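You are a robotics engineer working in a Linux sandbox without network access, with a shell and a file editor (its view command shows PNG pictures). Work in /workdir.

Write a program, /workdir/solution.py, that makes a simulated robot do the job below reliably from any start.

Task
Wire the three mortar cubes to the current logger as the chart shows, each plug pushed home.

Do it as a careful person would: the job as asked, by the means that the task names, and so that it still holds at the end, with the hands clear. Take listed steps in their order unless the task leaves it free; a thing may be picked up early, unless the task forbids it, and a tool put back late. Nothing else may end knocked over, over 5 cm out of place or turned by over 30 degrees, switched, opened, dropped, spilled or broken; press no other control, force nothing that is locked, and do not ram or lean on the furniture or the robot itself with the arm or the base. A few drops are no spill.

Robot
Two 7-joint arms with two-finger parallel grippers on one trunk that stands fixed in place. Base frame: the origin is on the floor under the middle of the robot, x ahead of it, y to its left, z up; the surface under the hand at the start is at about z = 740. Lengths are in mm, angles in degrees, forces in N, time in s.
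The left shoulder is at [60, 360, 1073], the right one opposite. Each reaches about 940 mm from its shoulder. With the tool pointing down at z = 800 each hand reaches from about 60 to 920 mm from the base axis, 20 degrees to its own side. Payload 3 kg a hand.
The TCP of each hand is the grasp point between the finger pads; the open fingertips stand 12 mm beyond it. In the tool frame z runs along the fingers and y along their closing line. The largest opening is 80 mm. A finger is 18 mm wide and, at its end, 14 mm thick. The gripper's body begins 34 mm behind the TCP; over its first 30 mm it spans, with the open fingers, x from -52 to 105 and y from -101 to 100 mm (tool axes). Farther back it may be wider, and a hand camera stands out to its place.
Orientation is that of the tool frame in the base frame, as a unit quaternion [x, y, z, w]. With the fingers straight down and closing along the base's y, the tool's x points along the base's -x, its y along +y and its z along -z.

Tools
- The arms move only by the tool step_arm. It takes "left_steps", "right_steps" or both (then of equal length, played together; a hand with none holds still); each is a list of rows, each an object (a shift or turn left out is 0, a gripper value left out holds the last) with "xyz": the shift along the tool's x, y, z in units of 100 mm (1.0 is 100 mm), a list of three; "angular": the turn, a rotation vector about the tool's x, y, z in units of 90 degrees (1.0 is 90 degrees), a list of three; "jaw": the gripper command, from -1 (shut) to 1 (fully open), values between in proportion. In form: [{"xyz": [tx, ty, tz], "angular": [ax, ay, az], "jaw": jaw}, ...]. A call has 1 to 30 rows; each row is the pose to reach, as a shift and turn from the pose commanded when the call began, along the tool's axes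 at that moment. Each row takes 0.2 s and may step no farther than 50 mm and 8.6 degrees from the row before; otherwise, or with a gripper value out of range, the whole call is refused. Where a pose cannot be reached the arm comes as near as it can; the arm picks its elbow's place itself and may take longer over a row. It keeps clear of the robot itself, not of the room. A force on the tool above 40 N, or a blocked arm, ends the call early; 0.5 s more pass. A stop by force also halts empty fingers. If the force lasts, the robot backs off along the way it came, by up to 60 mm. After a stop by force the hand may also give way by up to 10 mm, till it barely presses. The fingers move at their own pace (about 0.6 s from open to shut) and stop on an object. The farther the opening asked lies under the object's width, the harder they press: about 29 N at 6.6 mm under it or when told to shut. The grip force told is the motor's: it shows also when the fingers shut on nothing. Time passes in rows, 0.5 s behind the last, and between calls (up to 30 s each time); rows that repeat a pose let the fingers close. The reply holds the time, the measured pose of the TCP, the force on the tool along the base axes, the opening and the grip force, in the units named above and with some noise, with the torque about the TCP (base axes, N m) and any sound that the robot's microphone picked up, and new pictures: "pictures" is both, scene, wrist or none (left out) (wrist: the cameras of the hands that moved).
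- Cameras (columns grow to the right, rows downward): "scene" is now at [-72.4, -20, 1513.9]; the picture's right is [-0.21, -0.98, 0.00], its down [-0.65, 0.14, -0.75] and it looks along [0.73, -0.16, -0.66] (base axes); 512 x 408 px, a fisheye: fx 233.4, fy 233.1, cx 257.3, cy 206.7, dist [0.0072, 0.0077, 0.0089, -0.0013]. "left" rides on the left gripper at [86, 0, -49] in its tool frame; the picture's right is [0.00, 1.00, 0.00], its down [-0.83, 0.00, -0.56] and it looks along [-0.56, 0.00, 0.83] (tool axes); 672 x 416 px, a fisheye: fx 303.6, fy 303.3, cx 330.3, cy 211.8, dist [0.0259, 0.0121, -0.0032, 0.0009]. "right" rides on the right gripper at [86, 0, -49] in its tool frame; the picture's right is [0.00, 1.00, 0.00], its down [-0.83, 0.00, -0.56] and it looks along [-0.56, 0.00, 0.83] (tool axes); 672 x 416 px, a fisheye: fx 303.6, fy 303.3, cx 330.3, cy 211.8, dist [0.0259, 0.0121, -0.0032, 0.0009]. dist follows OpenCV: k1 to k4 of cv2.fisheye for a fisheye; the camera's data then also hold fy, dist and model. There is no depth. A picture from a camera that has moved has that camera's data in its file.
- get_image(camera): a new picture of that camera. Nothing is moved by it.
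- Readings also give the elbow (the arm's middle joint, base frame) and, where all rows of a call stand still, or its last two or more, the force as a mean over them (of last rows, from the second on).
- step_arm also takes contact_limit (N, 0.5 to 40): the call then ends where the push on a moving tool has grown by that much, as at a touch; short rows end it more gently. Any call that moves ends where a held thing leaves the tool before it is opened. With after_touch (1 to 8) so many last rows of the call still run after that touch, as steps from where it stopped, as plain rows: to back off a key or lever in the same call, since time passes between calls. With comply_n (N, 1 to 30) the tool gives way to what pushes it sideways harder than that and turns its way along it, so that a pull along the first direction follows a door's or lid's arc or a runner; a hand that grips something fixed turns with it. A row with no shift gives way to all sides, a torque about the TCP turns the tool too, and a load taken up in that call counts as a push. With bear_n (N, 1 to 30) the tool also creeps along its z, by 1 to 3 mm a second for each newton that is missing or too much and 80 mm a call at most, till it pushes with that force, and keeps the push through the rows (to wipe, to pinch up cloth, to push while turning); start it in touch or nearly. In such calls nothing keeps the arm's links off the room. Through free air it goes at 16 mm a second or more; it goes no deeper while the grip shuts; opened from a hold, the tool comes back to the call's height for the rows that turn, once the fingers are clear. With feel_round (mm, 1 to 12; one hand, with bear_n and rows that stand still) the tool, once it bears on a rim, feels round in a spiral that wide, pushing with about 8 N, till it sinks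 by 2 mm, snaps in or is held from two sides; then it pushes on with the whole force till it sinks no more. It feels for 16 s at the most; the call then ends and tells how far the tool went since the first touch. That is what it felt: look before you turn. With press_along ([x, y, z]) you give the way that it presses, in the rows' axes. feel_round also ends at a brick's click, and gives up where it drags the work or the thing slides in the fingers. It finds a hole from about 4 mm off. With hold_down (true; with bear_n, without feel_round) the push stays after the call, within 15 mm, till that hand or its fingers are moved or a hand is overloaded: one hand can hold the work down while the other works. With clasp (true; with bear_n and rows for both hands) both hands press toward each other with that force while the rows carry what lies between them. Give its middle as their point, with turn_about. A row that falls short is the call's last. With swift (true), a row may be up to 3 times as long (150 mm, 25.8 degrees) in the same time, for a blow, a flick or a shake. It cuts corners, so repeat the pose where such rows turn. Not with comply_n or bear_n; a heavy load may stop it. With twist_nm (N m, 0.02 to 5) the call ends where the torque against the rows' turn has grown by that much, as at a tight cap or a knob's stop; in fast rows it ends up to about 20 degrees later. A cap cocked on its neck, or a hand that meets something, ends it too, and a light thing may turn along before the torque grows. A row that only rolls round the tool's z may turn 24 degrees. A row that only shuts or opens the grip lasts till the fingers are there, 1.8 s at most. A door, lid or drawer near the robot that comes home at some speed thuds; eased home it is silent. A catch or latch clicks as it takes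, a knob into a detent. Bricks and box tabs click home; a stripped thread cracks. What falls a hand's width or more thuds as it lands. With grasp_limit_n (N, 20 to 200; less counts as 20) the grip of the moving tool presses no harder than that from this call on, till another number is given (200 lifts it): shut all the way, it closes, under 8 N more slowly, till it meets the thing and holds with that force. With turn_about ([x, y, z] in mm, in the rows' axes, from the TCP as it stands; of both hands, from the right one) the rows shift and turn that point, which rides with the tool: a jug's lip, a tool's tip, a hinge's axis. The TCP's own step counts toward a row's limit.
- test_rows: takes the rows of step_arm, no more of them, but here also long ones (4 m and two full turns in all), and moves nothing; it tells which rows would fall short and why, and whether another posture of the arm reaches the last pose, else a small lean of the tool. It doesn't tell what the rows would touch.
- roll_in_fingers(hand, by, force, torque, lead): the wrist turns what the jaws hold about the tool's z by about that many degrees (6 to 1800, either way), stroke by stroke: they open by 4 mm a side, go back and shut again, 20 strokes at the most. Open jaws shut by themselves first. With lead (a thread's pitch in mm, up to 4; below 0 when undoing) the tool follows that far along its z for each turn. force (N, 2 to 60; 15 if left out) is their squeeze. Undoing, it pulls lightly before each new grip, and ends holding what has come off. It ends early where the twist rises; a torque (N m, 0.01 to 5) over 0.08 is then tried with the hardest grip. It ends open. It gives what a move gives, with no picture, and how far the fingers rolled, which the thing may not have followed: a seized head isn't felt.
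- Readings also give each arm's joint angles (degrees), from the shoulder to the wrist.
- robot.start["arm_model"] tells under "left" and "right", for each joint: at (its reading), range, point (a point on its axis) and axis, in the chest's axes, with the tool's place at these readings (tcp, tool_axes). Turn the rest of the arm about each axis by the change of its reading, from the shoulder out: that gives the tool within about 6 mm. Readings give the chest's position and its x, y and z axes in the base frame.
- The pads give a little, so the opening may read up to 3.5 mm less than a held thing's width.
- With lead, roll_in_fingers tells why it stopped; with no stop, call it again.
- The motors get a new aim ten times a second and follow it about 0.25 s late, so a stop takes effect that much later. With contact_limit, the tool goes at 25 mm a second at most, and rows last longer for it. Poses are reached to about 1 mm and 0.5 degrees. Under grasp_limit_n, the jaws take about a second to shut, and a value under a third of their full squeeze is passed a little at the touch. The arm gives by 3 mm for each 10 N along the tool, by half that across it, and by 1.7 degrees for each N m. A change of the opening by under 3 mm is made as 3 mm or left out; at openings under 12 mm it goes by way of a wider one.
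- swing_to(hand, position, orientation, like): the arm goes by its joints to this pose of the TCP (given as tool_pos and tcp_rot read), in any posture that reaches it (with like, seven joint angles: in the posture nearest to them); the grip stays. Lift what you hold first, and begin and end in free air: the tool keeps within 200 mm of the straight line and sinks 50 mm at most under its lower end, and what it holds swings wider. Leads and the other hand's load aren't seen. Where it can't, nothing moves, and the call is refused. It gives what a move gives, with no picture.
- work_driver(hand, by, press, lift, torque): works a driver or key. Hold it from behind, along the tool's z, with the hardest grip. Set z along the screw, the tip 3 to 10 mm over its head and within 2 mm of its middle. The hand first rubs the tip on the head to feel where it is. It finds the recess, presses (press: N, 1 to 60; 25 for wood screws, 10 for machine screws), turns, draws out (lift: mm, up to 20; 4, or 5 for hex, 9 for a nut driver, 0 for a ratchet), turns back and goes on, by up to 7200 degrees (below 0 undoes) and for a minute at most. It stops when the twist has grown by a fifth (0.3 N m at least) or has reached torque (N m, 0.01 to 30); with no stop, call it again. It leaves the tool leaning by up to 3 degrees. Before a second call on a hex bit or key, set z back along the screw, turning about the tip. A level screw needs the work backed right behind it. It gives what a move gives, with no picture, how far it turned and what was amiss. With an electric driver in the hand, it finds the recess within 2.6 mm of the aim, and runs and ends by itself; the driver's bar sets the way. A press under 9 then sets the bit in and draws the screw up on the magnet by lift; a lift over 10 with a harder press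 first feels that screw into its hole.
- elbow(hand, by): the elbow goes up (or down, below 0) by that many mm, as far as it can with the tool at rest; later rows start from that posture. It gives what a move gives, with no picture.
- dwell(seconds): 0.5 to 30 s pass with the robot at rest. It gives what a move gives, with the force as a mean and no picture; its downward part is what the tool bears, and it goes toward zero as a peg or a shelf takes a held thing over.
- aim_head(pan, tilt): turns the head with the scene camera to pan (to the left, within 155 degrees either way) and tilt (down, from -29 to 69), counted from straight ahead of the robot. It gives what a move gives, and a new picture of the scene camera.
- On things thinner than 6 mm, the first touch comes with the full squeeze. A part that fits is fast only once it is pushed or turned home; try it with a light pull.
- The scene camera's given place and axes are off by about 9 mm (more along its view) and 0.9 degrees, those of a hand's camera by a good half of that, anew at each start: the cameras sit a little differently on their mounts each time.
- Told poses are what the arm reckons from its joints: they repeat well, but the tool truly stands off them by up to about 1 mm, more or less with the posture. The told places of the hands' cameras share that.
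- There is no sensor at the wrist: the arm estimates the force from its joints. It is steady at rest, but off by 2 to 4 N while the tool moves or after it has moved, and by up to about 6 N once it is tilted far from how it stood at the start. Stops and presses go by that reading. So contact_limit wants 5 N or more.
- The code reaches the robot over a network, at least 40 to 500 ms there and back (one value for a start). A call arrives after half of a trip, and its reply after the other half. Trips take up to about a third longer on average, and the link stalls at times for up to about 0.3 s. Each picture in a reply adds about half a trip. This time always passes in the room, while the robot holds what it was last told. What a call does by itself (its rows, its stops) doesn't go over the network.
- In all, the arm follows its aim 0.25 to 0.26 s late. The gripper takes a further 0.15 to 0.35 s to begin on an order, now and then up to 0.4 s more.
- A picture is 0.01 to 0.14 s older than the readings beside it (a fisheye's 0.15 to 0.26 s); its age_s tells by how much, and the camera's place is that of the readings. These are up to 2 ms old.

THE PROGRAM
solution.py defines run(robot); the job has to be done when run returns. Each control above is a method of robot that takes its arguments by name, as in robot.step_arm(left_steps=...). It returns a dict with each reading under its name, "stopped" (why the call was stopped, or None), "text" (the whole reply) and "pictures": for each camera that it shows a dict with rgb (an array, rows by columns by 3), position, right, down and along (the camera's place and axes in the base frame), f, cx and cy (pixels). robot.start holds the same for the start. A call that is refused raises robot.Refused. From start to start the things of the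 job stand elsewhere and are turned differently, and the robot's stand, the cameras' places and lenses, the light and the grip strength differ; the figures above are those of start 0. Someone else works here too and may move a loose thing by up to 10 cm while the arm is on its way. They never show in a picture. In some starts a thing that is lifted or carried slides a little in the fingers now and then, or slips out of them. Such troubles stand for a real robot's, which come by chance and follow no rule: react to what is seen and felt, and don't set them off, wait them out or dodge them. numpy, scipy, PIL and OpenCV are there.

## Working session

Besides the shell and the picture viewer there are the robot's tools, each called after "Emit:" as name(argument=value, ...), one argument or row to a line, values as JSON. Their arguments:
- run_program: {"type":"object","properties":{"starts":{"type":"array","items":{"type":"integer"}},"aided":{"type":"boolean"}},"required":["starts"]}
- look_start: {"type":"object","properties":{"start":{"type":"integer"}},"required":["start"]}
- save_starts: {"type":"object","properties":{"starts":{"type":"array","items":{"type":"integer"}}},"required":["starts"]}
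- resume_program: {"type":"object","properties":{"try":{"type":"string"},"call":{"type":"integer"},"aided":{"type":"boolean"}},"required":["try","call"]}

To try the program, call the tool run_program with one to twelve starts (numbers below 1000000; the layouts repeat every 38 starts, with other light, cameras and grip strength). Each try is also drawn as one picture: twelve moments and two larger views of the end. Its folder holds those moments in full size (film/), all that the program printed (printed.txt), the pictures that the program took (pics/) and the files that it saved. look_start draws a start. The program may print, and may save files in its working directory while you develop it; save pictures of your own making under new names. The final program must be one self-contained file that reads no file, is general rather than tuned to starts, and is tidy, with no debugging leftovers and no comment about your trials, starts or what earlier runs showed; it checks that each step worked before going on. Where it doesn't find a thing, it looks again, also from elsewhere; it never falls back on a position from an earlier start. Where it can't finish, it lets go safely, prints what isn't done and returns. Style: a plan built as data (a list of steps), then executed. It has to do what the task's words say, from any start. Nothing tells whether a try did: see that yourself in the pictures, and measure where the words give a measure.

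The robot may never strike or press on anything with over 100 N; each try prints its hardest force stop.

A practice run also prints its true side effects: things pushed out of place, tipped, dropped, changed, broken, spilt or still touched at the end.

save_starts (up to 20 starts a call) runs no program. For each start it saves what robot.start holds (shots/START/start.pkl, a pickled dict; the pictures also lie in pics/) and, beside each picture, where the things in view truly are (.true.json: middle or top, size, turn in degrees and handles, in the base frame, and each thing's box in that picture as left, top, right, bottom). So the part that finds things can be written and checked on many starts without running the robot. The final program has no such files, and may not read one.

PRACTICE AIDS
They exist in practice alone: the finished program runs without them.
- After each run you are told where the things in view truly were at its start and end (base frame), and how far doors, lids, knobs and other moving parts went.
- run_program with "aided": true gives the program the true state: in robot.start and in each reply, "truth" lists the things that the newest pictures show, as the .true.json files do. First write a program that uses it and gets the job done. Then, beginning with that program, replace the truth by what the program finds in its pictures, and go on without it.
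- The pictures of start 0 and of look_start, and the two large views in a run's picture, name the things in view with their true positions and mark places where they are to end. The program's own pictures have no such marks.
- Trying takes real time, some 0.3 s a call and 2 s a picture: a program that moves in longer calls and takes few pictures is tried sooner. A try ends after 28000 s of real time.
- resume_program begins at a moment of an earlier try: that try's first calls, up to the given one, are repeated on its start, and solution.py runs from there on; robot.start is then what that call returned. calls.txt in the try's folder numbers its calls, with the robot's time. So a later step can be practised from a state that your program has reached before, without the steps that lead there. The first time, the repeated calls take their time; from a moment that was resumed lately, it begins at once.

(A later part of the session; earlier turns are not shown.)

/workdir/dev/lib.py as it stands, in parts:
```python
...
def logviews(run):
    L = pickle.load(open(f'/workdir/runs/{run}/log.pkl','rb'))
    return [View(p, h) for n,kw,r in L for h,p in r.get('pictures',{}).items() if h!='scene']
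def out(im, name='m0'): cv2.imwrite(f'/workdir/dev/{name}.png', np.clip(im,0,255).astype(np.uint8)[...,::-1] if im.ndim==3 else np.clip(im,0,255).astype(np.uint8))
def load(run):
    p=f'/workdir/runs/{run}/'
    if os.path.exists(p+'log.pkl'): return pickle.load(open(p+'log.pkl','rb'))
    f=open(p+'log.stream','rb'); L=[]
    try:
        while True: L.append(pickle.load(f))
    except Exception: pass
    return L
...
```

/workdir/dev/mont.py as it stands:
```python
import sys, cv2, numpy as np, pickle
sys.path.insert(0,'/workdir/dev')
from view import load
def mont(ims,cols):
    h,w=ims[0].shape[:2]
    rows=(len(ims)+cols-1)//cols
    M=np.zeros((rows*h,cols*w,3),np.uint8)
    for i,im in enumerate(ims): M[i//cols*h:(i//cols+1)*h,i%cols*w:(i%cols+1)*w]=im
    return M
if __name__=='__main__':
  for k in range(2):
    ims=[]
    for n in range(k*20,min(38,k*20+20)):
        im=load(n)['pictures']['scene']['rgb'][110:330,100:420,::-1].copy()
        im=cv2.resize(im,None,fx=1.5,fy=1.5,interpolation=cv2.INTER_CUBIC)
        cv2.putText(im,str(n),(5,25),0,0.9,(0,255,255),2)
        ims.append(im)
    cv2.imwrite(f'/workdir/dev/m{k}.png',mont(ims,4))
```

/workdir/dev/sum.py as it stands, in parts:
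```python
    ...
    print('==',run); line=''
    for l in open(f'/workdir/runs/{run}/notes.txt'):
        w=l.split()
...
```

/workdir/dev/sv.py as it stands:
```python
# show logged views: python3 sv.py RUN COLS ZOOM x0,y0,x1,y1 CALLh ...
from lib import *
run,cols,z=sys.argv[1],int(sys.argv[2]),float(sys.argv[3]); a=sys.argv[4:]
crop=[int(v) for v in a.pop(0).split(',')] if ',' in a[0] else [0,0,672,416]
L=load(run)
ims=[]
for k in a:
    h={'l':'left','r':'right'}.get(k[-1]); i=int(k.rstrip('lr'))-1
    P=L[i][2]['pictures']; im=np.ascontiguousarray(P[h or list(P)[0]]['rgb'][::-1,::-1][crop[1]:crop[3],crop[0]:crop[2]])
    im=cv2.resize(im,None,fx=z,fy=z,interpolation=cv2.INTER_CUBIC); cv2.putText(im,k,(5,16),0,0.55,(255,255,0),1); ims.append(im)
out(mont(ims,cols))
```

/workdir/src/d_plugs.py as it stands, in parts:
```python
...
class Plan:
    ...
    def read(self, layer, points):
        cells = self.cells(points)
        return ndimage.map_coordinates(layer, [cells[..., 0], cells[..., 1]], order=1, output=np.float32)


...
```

View /workdir/dev/m0.png

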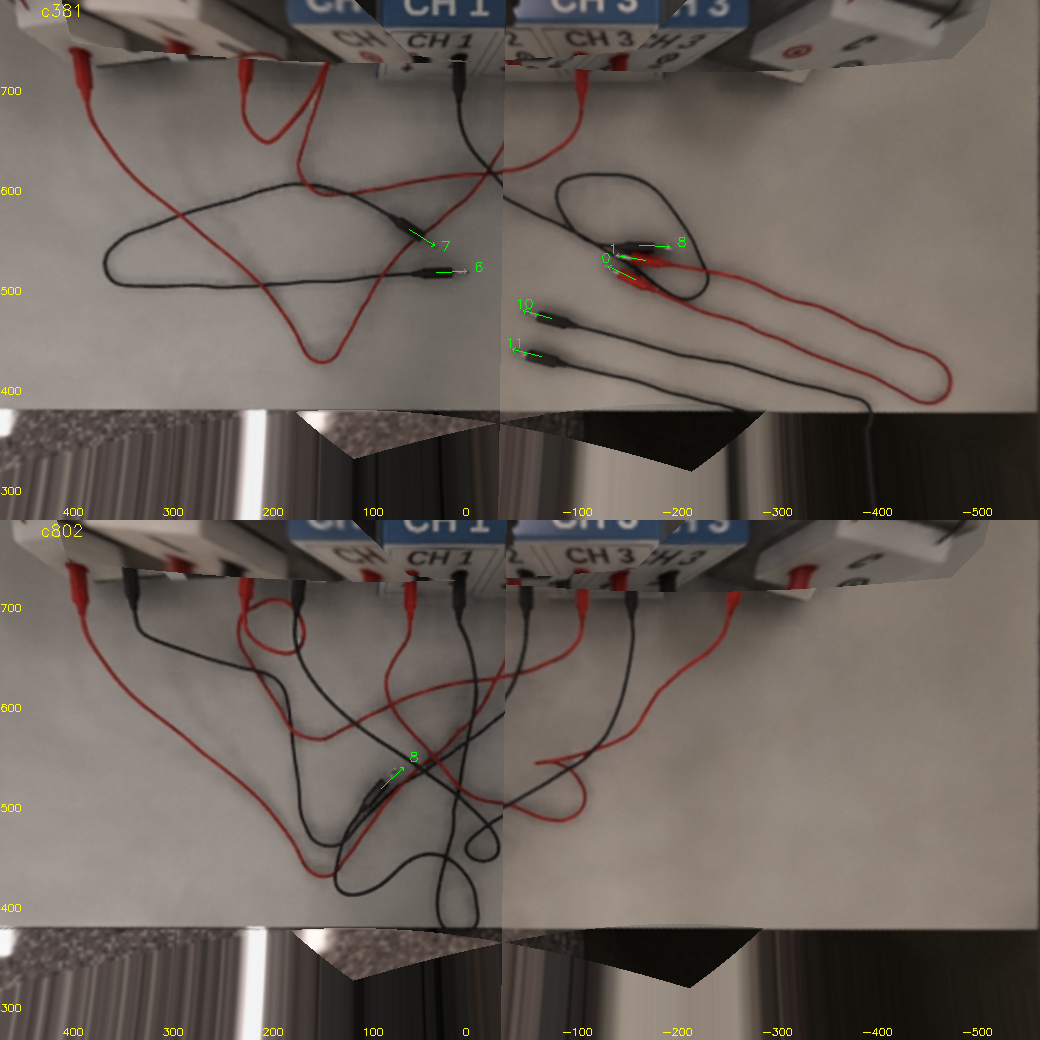

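```bash
cd /workdir/dev; cat ../runs/02[34]_*/notes.txt | grep "^things" | grep -o "), *-\?[0-9.]*)" | tr -d '(), ' | awk '{v=$1<0?-$1:$1; print int(v/5)*5}' | sort -n | uniq -c | tr '\n' ';'; echo; cat ../runs/024_*/notes.txt | grep "^ held" | wc -l; for r in ../runs/024_*; do grep "^ held" $r/notes.txt | awk -v r=${r##*start} '($2>12||$2<-12||$3>6.5||$3<-6.5){printf "%s:%s(%s/%s) ",r,$5,$2,$3}'; done; echo; python3 sv.py 024_start26 4 1.4 226,0,446,210 $(grep "^ held" ../runs/024_start26/notes.txt | awk '($2>12||$2<-12||$3>6.5||$3<-6.5){print $5}') 578 475
```

```text
     54 0;     25 5;      9 10;      4 15;      3 20;      1 25;
170
24:891(13.5/-12.7) 25:123(10.5/-8.5) 25:319(33.0/-23.5) 26:174(-7.5/10.1) 26:322(25.5/-19.5) 26:498(-36.0/20.4) 26:525(-36.0/17.2) 26:552(-36.0/16.7) 26:740(6.0/-6.7) 27:268(33.0/-25.5) 27:295(31.5/-25.0) 27:322(36.0/-27.7) 27:413(34.5/-26.1) 27:440(34.5/-25.7) 27:466(34.5/-25.7) 30:29(22.5/-16.7) 31:29(13.5/-10.9) 32:404(15.0/-10.7) 32:464(24.0/-12.1) 33:216(22.5/-19.6) 
```

```bash
cd /workdir/dev; cat > heldshow.py <<'EOF'
from lib import *
ims=[]; cache={}
for a in sys.argv[1:]:
    run,c=a.split(':'); run=run if '_' in run else '024_start'+run
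    if run not in cache: cache={run:load(run)}
    L=cache[run]; c=int(c); P=L[c-1][2]['pictures']; im=np.ascontiguousarray(list(P.values())[0]['rgb'][::-1,::-1][0:190,256:426])
    im=cv2.resize(im,None,fx=1.25,fy=1.25,interpolation=cv2.INTER_CUBIC)
    nxt=open(f'/workdir/runs/{run}/notes.txt').read().split(f'call {c}\n'); h=nxt[0].split('\n')[-1]; f=[l for l in nxt[1].split('\n')[:1] if 'feel' in l]
    cv2.putText(im,a[-7:]+h[5:],(2,14),0,0.42,(255,255,0),1)
    if f: cv2.putText(im,f[0][7:28],(2,30),0,0.42,(255,255,0),1)
    ims.append(im)
out(mont(ims,6))
EOF
python3 heldshow.py 24:891 25:123 25:319 26:174 26:322 26:498 26:525 26:552 26:740 27:268 27:295 27:322 27:413 27:440 27:466 30:29 31:29 32:404 32:464 33:216 26:474 26:579 26:28 26:106 2>&1 | tail -3; python3 sum.py 024_start27 | sed -n 8,22p
```

```text
    nxt=open(f'/workdir/runs/{run}/notes.txt').read().split(f'call {c}\n'); h=nxt[0].split('\n')[-1]; f=[l for l in nxt[1].split('\n')[:1] if 'feel' in l]
                                                                                                                    ~~~^^^
IndexError: list index out of range
368s c139 r2>B0 (560,176,-23) plug/l 0.0 h6/-2 F30 r S9 L! r
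473s c175 r3>L4 (598,88,-86) plug/l 0.0 h0/1 F15!
550s c198 r4>C0 (595,-53,100) plug/r 0.0 h-8/2 F16 S4!
624s c226 r5>L0 (557,-42,94) plug/l 0.0 h-3/2 F14 S1 L!
708s c255 b7>A1 (551,64,-86) plug/l 0.0 h33/-26 <a plug has turned in the fingers> lay
790s c280 b7>A1 (662,156,36) plug/l 0.0 h32/-25 <a plug has turned in the fingers> lay r
874s c309 b7>A1 (612,362,23) plug/l 0.41 h36/-28 F9 lay r
963s c343 b7>A1 (607,306,14) plug/l 0.0 h-4/2 F54 r S7! r
1056s c377 b6>L3 (493,77,-114) plug/l 0.0 h-2/1 F17!
1123s c399 r0>A0 (528,196,-104) plug/l 0.05 h34/-26 <a plug has turned in the fingers> lay r
1205s c427 r0>A0 (663,365,20) plug/l 0.0 h34/-26 <a plug has turned in the fingers> lay r
1281s c454 r0>A0 (640,303,10) plug/l 0.0 h34/-26 F19 r S7! r
1373s c487 r1>L2 (499,210,-96) plug/l 0.0 h-2/1 F12 S6!
1454s c515 b11>L5 (503,-35,88) cable/r 0.43 lay
1510s c535 b11>L5 (558,-59,90) plug/r 0.0 h-4/0 F20!
```

View /workdir/dev/m0.png

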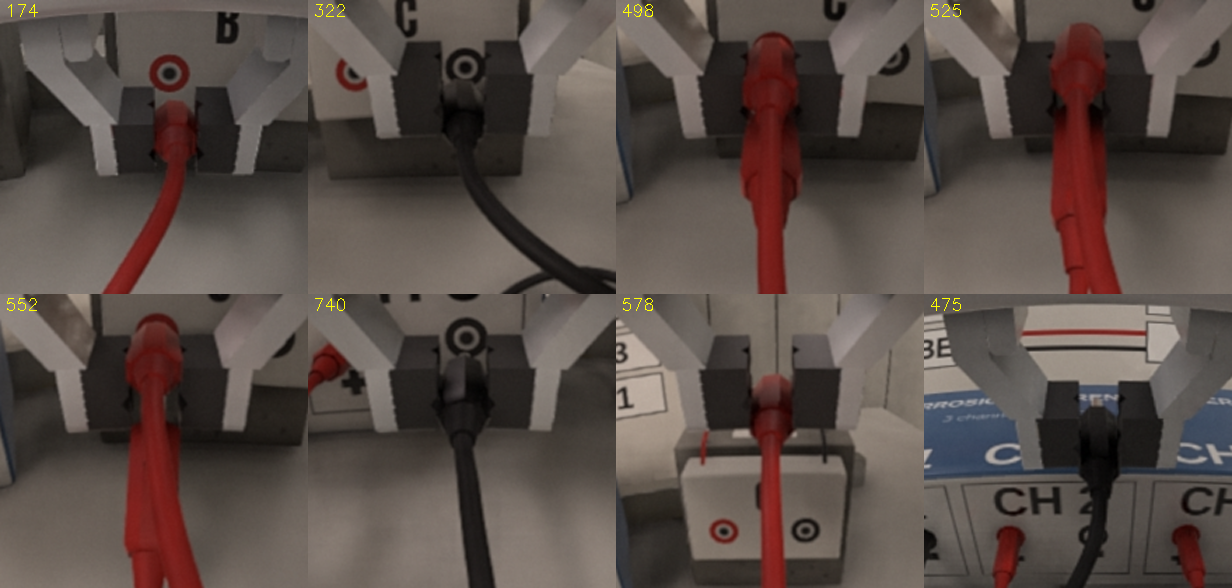

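```bash
cd /workdir && ls && cp -r src old/src_024 && wc -l src/*.py dev/dbg.py && cat build.sh && cat src/a_head.py src/b_rig.py
```

```text
__pycache__
build.sh
dev
old
pics
runs
shots
solution.py
src
start0
   120 src/a_head.py
   199 src/b_rig.py
   256 src/c_sockets.py
   309 src/d_plugs.py
    83 src/e_chart.py
   157 src/f_grips.py
   697 src/g_job.py
    87 src/h_plan.py
    45 dev/dbg.py
  1953 total
#!/bin/sh
cd /workdir && cat src/*.py dev/dbg.py > solution.py && python3 -m py_compile solution.py
import collections
import contextlib
import functools
import itertools
import math

import cv2
import numpy as np
from scipy import ndimage, optimize
from scipy.spatial.transform import Rotation

HANDS = ("left", "right")
SIDE = {"left": 1.0, "right": -1.0}
TABLE_Z = 740.0
UP = np.array([0.0, 0.0, 1.0])


class Setback(Exception):
    """Something that kept a step from being done this time."""


# ---------------------------------------------------------------- geometry

def unit(v):
    v = np.asarray(v, float)
    return v / np.maximum(np.linalg.norm(v, axis=-1, keepdims=True), 1e-9)


def heading(yaw):
    """The level direction that is turned by yaw degrees from the base's x."""
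    return np.array([math.cos(math.radians(yaw)), math.sin(math.radians(yaw)), 0.0])


def yaw_of(v):
    return math.degrees(math.atan2(v[1], v[0]))


def wrap(angle):
    return (angle + 180.0) % 360.0 - 180.0


def tool_axes(yaw=0.0, tilt=0.0, roll=0.0):
    """Fingers down, facing along yaw with the camera behind; tilt puts the fingertips ahead."""
    return Rotation.from_euler("ZYX", [yaw, -tilt, roll], degrees=True).as_matrix() @ np.diag([-1.0, 1.0, -1.0])


def angles_of(axes):
    yaw, pitch, roll = Rotation.from_matrix(axes @ np.diag([-1.0, 1.0, -1.0])).as_euler("ZYX", degrees=True)
    return np.array([yaw, -pitch, roll])


class View:
    """A fisheye picture with its camera; mount is the correction of the camera's seat (mm, radians)."""

    def __init__(self, data, hand=None, mount=None):
        self.hand = hand
        self.rgb = np.ascontiguousarray(data["rgb"])
        u, _, v = np.linalg.svd(np.array([data["right"], data["down"], data["along"]], float).T)
        self.told = (np.array(data["position"], float), u @ v)
        self.f = np.array([data["f"], data["fy"]], float)
        self.c = np.array([data["cx"], data["cy"]], float)
        self.k = np.array(data["dist"], float)
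        self.seat(np.zeros(6) if mount is None else mount)

    def seat(self, mount):
        position, axes = self.told
        self.position = position + axes @ mount[:3]
        self.axes = axes @ Rotation.from_rotvec(mount[3:]).as_matrix()

    def rings(self):
        return find_rings(self)

    def _stretch(self, angle):
        a = angle * angle
        return 1 + a * (self.k[0] + a * (self.k[1] + a * (self.k[2] + a * self.k[3])))

    def project(self, points):
        q = (np.asarray(points, float) - self.position) @ self.axes
        radius = np.maximum(np.hypot(q[..., 0], q[..., 1]), 1e-9)
        angle = np.arctan2(radius, q[..., 2])
        return q[..., :2] * (angle * self._stretch(angle) / radius)[..., None] * self.f + self.c

    def ray(self, pixels):
        m = (np.asarray(pixels, float) - self.c) / self.f
        bent = np.maximum(np.linalg.norm(m, axis=-1), 1e-9)
        angle = bent
        for _ in range(8):
            angle = bent / self._stretch(angle)
        return np.concatenate([m * (np.sin(angle) / bent)[..., None], np.cos(angle)[..., None]], -1) @ self.axes.T

    def meet(self, pixels, point, normal):
        """Where the pixels' rays meet a plane."""
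        rays = self.ray(pixels)
        return self.position + rays * (((point - self.position) @ normal) / (rays @ normal))[..., None]

    def inside(self, pixels, margin=2.0):
        height, width = self.rgb.shape[:2]
        x, y = pixels[..., 0], pixels[..., 1]
        in_circle = np.hypot(x - self.c[0], y - self.c[1]) < 0.5 * width - 12.0
        return in_circle & (x > margin) & (y > margin) & (x < width - 1 - margin) & (y < height - 1 - margin)

    def behind_fingers(self, points):
        """Whether points lie in the part of the picture that the hand's own fingers can cover."""
        pixels = self.project(points) - self.c
        aside = np.abs(pixels[..., 0])
        return (pixels[..., 1] > 78.0 + 1.4 * np.maximum(aside - 190.0, 0.0))

    def sample(self, points):
        """The colours seen at a 2-D array of points, and which of the points are in the picture."""
        pixels = self.project(points).astype(np.float32)
        colours = cv2.remap(self.rgb.astype(np.float32), pixels[..., 0], pixels[..., 1], cv2.INTER_LINEAR,
                            borderMode=cv2.BORDER_REPLICATE)
        return colours, self.inside(pixels)


def grid(origin, row_step, column_step, rows, columns):
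    return (np.asarray(origin, float) + np.arange(rows)[:, None, None] * np.asarray(row_step, float)
            + np.arange(columns)[None, :, None] * np.asarray(column_step, float))


# ---------------------------------------------------------------- motion

REACH = 711.0                   # from the shoulder to the wrist, a little short of stretched
WRIST_BACK, WRIST_ASIDE = 207.0, 88.0       # the wrist's place behind the TCP and off the tool's axis
WRIST_MIDDLE = -45.0            # of the last joint's range
WRIST_EASY = 150.0              # how far it turns from there without help from the elbow


class Rig:
    """The robot with its latest readings; poses are (position, (yaw, tilt, roll)) in the base frame."""

    def __init__(self, robot):
        self.robot = robot
        self.state = robot.start
        self.mount = {hand: np.zeros(6) for hand in HANDS}
        self.shoulder = {hand: np.add(robot.start["chest position"], robot.start["arm_model"][hand]["point"][1])
                         for hand in HANDS}
        self.aim = {hand: (self.position(hand), self.axes(hand)) for hand in HANDS}
        self.snaps = 0

    def call(self, name, **arguments):
        reply = getattr(self.robot, name)(**arguments)
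        if "left_tool_pos" in reply:
            self.state = reply
        self.snaps += "snap" in str(reply.get("heard"))
        return reply

    def position(self, hand):
        return np.array(self.state[hand + "_tool_pos"], float)

    def axes(self, hand):
        return Rotation.from_quat(self.state[hand + "_tcp_rot"]).as_matrix()

    def bearing(self, hand, position):
        return yaw_of(position - self.shoulder[hand])

    def angles(self, hand):
        """The commanded yaw, tilt and roll, with the yaw counted as far round as the wrist has turned."""
        position, axes = self.aim[hand]
        angles = angles_of(axes)
        turned = self.bearing(hand, position) + SIDE[hand] * self.state[hand + "_joint angles"][6]
        angles[0] = turned + wrap(angles[0] - turned)
        return angles

    def wrist_yaw(self, hand, position, yaw):
        """The count of a yaw that lies nearest to the wrist's range."""
        middle = self.bearing(hand, position) + SIDE[hand] * WRIST_MIDDLE
        return middle + wrap(yaw - middle)

    def strain(self, hand, position, yaw):
        """By how many degrees the elbow has to help the wrist to this yaw."""
        return max(abs(wrap(yaw - self.bearing(hand, position) - SIDE[hand] * WRIST_MIDDLE)) - WRIST_EASY, 0.0)

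    def spare_reach(self, hand, position, angles):
        along = tool_axes(*angles)[:, 2]
        arm = position - WRIST_BACK * along - self.shoulder[hand]
        wrist = arm - WRIST_ASIDE * unit(arm - (arm @ along) * along)
        return REACH - np.linalg.norm(wrist) - 2.0 * self.strain(hand, position, angles[0])

    def within_reach(self, hand, position, angles):
        """The position, drawn toward the shoulder as far as is needed."""
        short = max(10.0 - self.spare_reach(hand, position, angles), 0.0)
        return position - short * heading(self.bearing(hand, position))

    def width(self, hand):
        return float(self.state[hand + "_gripper_width"])

    def force(self, hand):
        return np.array(self.state[hand + "_contact_force"], float)

    def _poses(self, paths, step):
        """Poses a row apart along the hands' paths, leg by leg together; what is None stays as it was."""
        now = {hand: (self.aim[hand][0], self.angles(hand)) for hand in paths}
        poses = {hand: [] for hand in paths}
        for leg in itertools.zip_longest(*paths.values(), fillvalue=(None, None)):
            goals = {hand: [old if new is None else np.asarray(new, float) for old, new in zip(now[hand], goal)]
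                     for hand, goal in zip(paths, leg)}
            count = max(max(1, math.ceil(np.linalg.norm(goals[hand][0] - now[hand][0]) / step),
                            math.ceil(np.linalg.norm(goals[hand][1] - now[hand][1]) / 7.5)) for hand in paths)
            for hand, share in itertools.product(paths, np.arange(1, count + 1) / count):
                position, angles = (old + share * (new - old) for old, new in zip(now[hand], goals[hand]))
                poses[hand].append((position, tool_axes(*angles)))
            now = goals
        return poses

    def _rows(self, hand, poses, opening):
        position, axes = self.aim[hand]
        rows = [{"xyz": ((goal - position) @ axes / 100.0).tolist(),
                 "angular": (Rotation.from_matrix(axes.T @ turned).as_rotvec(degrees=True) / 90.0).tolist()}
                for goal, turned in poses]
        return rows if opening is None else [dict(row, jaw=opening / 40.0 - 1.0) for row in rows]

    def _follow(self, hand, pose, lost):
        """Keeps track of the commanded pose, which rows count from, leaning on the measured one."""
        position, axes = pose
        share = 1.0 if lost else 0.3 if np.linalg.norm(self.force(hand)) < 5.0 else 0.0
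        if share and np.linalg.norm(self.position(hand) - position) > 3.0:
            share = 1.0
        slip = Rotation.from_matrix(axes.T @ self.axes(hand)).as_rotvec()
        self.aim[hand] = (position + share * (self.position(hand) - position),
                          axes @ Rotation.from_rotvec(share * slip).as_matrix())

    def go(self, paths, step=42.0, opening=None, rest=0, look=False, **options):
        """Moves one or both hands along their paths, then rests for some rows; gives the last reply.

        A move that feels its way may end early; any other has to arrive."""
        poses = self._poses(paths, step)
        count = max(map(len, poses.values())) + rest + (1 if look else 0)
        poses = {hand: some + some[-1:] * (count - len(some)) for hand, some in poses.items()}
        turning = any(turn is not None for path in paths.values() for _, turn in path)
        size = 22 if turning else 30
        at_rest = {hand: self.force(hand) for hand in paths}
        limit = options.pop("contact_limit", None)
        for first in range(0, count, size):
            if limit:
                borne = max(np.linalg.norm(self.force(hand) - at_rest[hand]) for hand in paths)
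                options["contact_limit"] = max(limit - float(borne), 5.0)
            part = {hand: some[first:first + size] for hand, some in poses.items()}
            rows = {hand + "_steps": self._rows(hand, some, opening) for hand, some in part.items()}
            pictures = "wrist" if look and first + size >= count else "none"
            reply = self.call("step_arm", pictures=pictures, **rows, **options)
            short = "out of reach" in reply["text"]
            ended = reply["stopped"] or short and any(np.linalg.norm(self.position(hand) - some[-1][0]) > 7.0
                                                      for hand, some in part.items())
            for hand, some in part.items():
                self._follow(hand, some[-1], lost=reply["stopped"] or short or "bear_n" in options)
            if ended and not (reply["stopped"] and options):
                raise Setback(reply["stopped"] or "a place was out of reach")
            if ended:
                break
        return reply

    def swing(self, hand, position, angles):
        """Goes through free air by the joints, which puts the elbow into the arm's upright plane."""
        first, axes = -SIDE[hand] * self.bearing(hand, position), tool_axes(*angles)
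        like = [first, 0.0, 0.0, 120.0, 0.0, 60.0, first + SIDE[hand] * self.wrist_yaw(hand, position, angles[0])]
        try:
            reply = self.call("swing_to", hand=hand, position=[float(value) for value in position],
                              orientation=Rotation.from_matrix(axes).as_quat().tolist(), like=like)
            self._follow(hand, (np.array(position, float), axes), lost=reply["stopped"])
        except self.robot.Refused as refusal:
            note(" swing refused", hand, position, refusal)
            self.move(hand, position, angles)

    def haul(self, hand, position, angles=None, limit=5.0):
        """Moves slowly, ready to stop; goes on after a passing tug, and gives False where it is held again."""
        stops = []
        while self.move(hand, position, angles, step=18.0, contact_limit=limit)["stopped"]:
            here = self.position(hand)
            note("  tug", here, self.force(hand), "to", np.array(position), "call", len(LOG))
            if len(stops) > 8 or sum(np.linalg.norm(here - stop) < 15.0 for stop in stops) > 1:
                return False
            stops.append(here)
        return True

    def lower(self, hand, position, angles=None, **options):
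        """Comes down among the things slowly enough to stop at a touch."""
        reply = self.move(hand, position, angles, step=18.0, contact_limit=12.0, **options)
        if reply["stopped"]:
            raise Setback("something was in a hand's way")
        return reply

    def move(self, hand, position=None, angles=None, **options):
        return self.go({hand: [(position, angles)]}, **options)

    def shift(self, hand, by, **options):
        return self.move(hand, self.aim[hand][0] + by, **options)

    def jaws(self, hand, opening):
        """Opens or shuts in small steps, since fingers at their full pace strike hard on what they wedge."""
        for _ in range(3):
            low, high = sorted((self.width(hand), opening))
            stages = sorted((width for width in range(5, 36, 3) if low + 3 <= width <= high - 3), reverse=opening == low)
            rows = [{"jaw": width / 40.0 - 1.0} for width in stages + [opening] for _ in range(2)]
            stopped = self.call("step_arm", pictures="none", **{hand + "_steps": rows})["stopped"]
            self._follow(hand, self.aim[hand], lost=stopped)
            if not stopped:
                return
            note("  jaws stopped", stopped, self.width(hand))
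            if "force" in stopped and opening == low:
                break
        raise Setback(stopped)

    def press(self, hand, along, force, rows, **options):
        """Lets the tool creep along a direction till it bears with that force."""
        along = (unit(along) @ self.aim[hand][1]).tolist()
        return self.move(hand, rest=rows - 1, bear_n=force, press_along=along, **options)

    def view(self, hand, reply=None):
        if reply is None or hand not in reply["pictures"]:
            reply = self.call("get_image", camera=hand)
        return View(reply["pictures"][hand], hand, self.mount[hand])

    def look(self, poses, **options):
        """Brings hands to their poses and gives their cameras' views."""
        reply = self.go({hand: [pose] for hand, pose in poses.items()}, look=True, **options)
        return [self.view(hand, reply) for hand in poses]
```

```bash
cd /workdir && cat src/h_plan.py dev/dbg.py
```

```text
# ---------------------------------------------------------------- the plan

Step = collections.namedtuple("Step", "what action done tries ready", defaults=[lambda: True])
PATIENCE = 8                    # tries of a step before the others get their turn
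TIME_LIMIT = 5000.0


def hangs(job, lead):
    """Whether a lead runs over the table's front edge soon behind a plug."""
    return any((tail(end) - 130 * heading(end["yaw"]))[0] < job.edge for end in lead)


def moves_for(job, lead, link):
    """Which plug of a lead goes to which socket, untwisted; the farther plug goes first if there is room to take it."""
    (cube, channel), pole = link, COLOURS.index(lead[0]["colour"])
    ends = sorted(lead, key=lambda end: -np.cross(facing(lead), end["place"])[2])
    sockets = sorted([(cube, pole), (job.logger, 2 * channel + pole)], key=lambda socket: -socket[0].socket(socket[1])[1])
    moves = sorted(((end, *socket) for end, socket in zip(ends, sockets)), key=lambda move: -move[0]["place"][0])
    farther = moves[0][0]
    return moves if Grip(farther["place"], farther["yaw"], TILTS[0], AJAR).room(job.things) > 4 else moves[::-1]


def best_moves(job):
    """Hanging leads go first, then the farthest; each goes to a cube near it, at sockets that are free to reach by then."""
    leads = sorted(job.leads, key=lambda lead: (not hangs(job, lead), -lead[0]["place"][0] - lead[1]["place"][0]))
    in_the_way, options = functools.cache(job.in_the_way), []
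    for orders in itertools.product(itertools.permutations(job.links), repeat=len(COLOURS)):
        links, moves, cost = dict(zip(COLOURS, map(iter, orders))), [], 0.0
        for lead in leads:
            link = next(links[lead[0]["colour"]])
            cost += (((lead[0]["place"] - 150 * facing(lead))[1] - link[0].middle[1]) / 300) ** 2
            for end, thing, index in moves_for(job, lead, link):
                cost += len(set(in_the_way(thing, index)) - {move[1] for move in moves})
                moves.append((end, thing, index))
        options.append((cost, moves))
    return min(options, key=lambda option: option[0])[1]


def opening_steps(job):
    return [Step("find the cubes and the logger", job.survey, lambda: job.things, 3),
            Step("read the chart", job.read_chart, lambda: job.links, 3),
            Step("find the six leads", job.find_leads, lambda: job.leads, 3)]


def wiring_steps(job):
    plugging = [Step(f"plug a {end['colour']} lead into {thing.socket_name(index)}",
                     functools.partial(job.plug_in, end, thing, index), functools.partial(end.get, "home"), 24,
                     functools.partial(job.reachable, thing, index))
                for end, thing, index in best_moves(job)]
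    checking = [Step(f"check the plugs in {thing.name}", functools.partial(job.check_plugs, thing),
                     functools.partial(job.checked.__contains__, thing), 6, job.wired) for thing in job.things]
    tidying = [Step(f"set {thing.name} back", functools.partial(job.push_back, thing), thing.in_place, 3, job.wired)
               for thing in job.things]
    return plugging + checking + tidying


def execute(job, steps):
    """Repeats the first step that is ready till its check holds, and so on; gives what is not done."""
    tries, reasons, troubles = collections.Counter(), {}, (Setback, job.rig.robot.Refused, ValueError, cv2.error)
    while job.rig.state["t"] < TIME_LIMIT:
        due = [step for step in steps if not step.done() and tries[step] < step.tries]
        if not due:
            break
        step = min(due, key=lambda step: (not step.ready(), tries[step] // PATIENCE))
        tries[step] += 1
        try:
            step.action()
        except troubles as trouble:
            reasons[step] = trouble
            note("SETBACK", str(trouble)[:150] if isinstance(trouble, Setback) else "BUG " + traceback.format_exc(), "call", len(LOG))
            with contextlib.suppress(*troubles):
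                job.recover()
    return [f"{step.what} ({reasons.get(step, 'no success')})" for step in steps if not step.done()]


def run(robot):
    job, failures = Job(robot), []
    for step in opening_steps(job):
        failures = failures or execute(job, [step])
    failures = failures or execute(job, wiring_steps(job))
    try:
        job.withdraw()
    except (Setback, robot.Refused) as trouble:
        failures.append(f"take the hands back ({trouble})")
    print("not done: " + "; ".join(failures) if failures else "all six leads are plugged home")

import pickle, time, traceback
_call = Rig.call
LOG = []
AUDIT = []
_LOGFILE = open('log.stream', 'wb')
def _logged(self, name, **kw):
    r = _call(self, name, **kw)
    LOG.append(None)
    pickle.dump((name, kw, r), _LOGFILE); _LOGFILE.flush()
    if r.get('t', 0) > CAP: raise RuntimeError('time cap')
    return r
Rig.call = _logged
def save_log(job=None):
    if job: pickle.dump((job.rig.mount, AUDIT), open('audit.pkl', 'wb'))
    import resource
    note('maxrss MB', resource.getrusage(resource.RUSAGE_SELF).ru_maxrss // 1024)
np.set_printoptions(precision=1, suppress=True, linewidth=170)
NOTES = open('notes.txt', 'w')
def note(*a):
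    print(*[str(x).replace('np.float64','').replace('array','') for x in a], file=NOTES, flush=True)
SCANS = []
def audit_call():
    SCANS.append(len(LOG))
def audit(job):
    AUDIT.append(dict(call=SCANS[-1], things=[dict(vars(t), plugged=list(t.plugged)) for t in job.things],
        ends=[dict(colour=e['colour'], place=e['place'].copy(), yaw=e['yaw'], seen=e['seen'], score=e['score'], socket=e['socket'] and (job.things.index(e['socket'][0]), e['socket'][1])) for e in job.ends]))
    pickle.dump((job.rig.mount, AUDIT), open('audit.pkl', 'wb'))
CAP = 3200
_withdraw, _run = Job.withdraw, run
def withdraw(job):
    if job.leads:
        next(job.table_views())
        audit(job)
    note("end t", job.rig.state["t"])
    _withdraw(job)
Job.withdraw = withdraw
def run(robot):
    try:
        _run(robot)
    except Exception as error:
        note(traceback.format_exc())
        print("ERROR", repr(error)[:100])
    finally:
        save_log()
```

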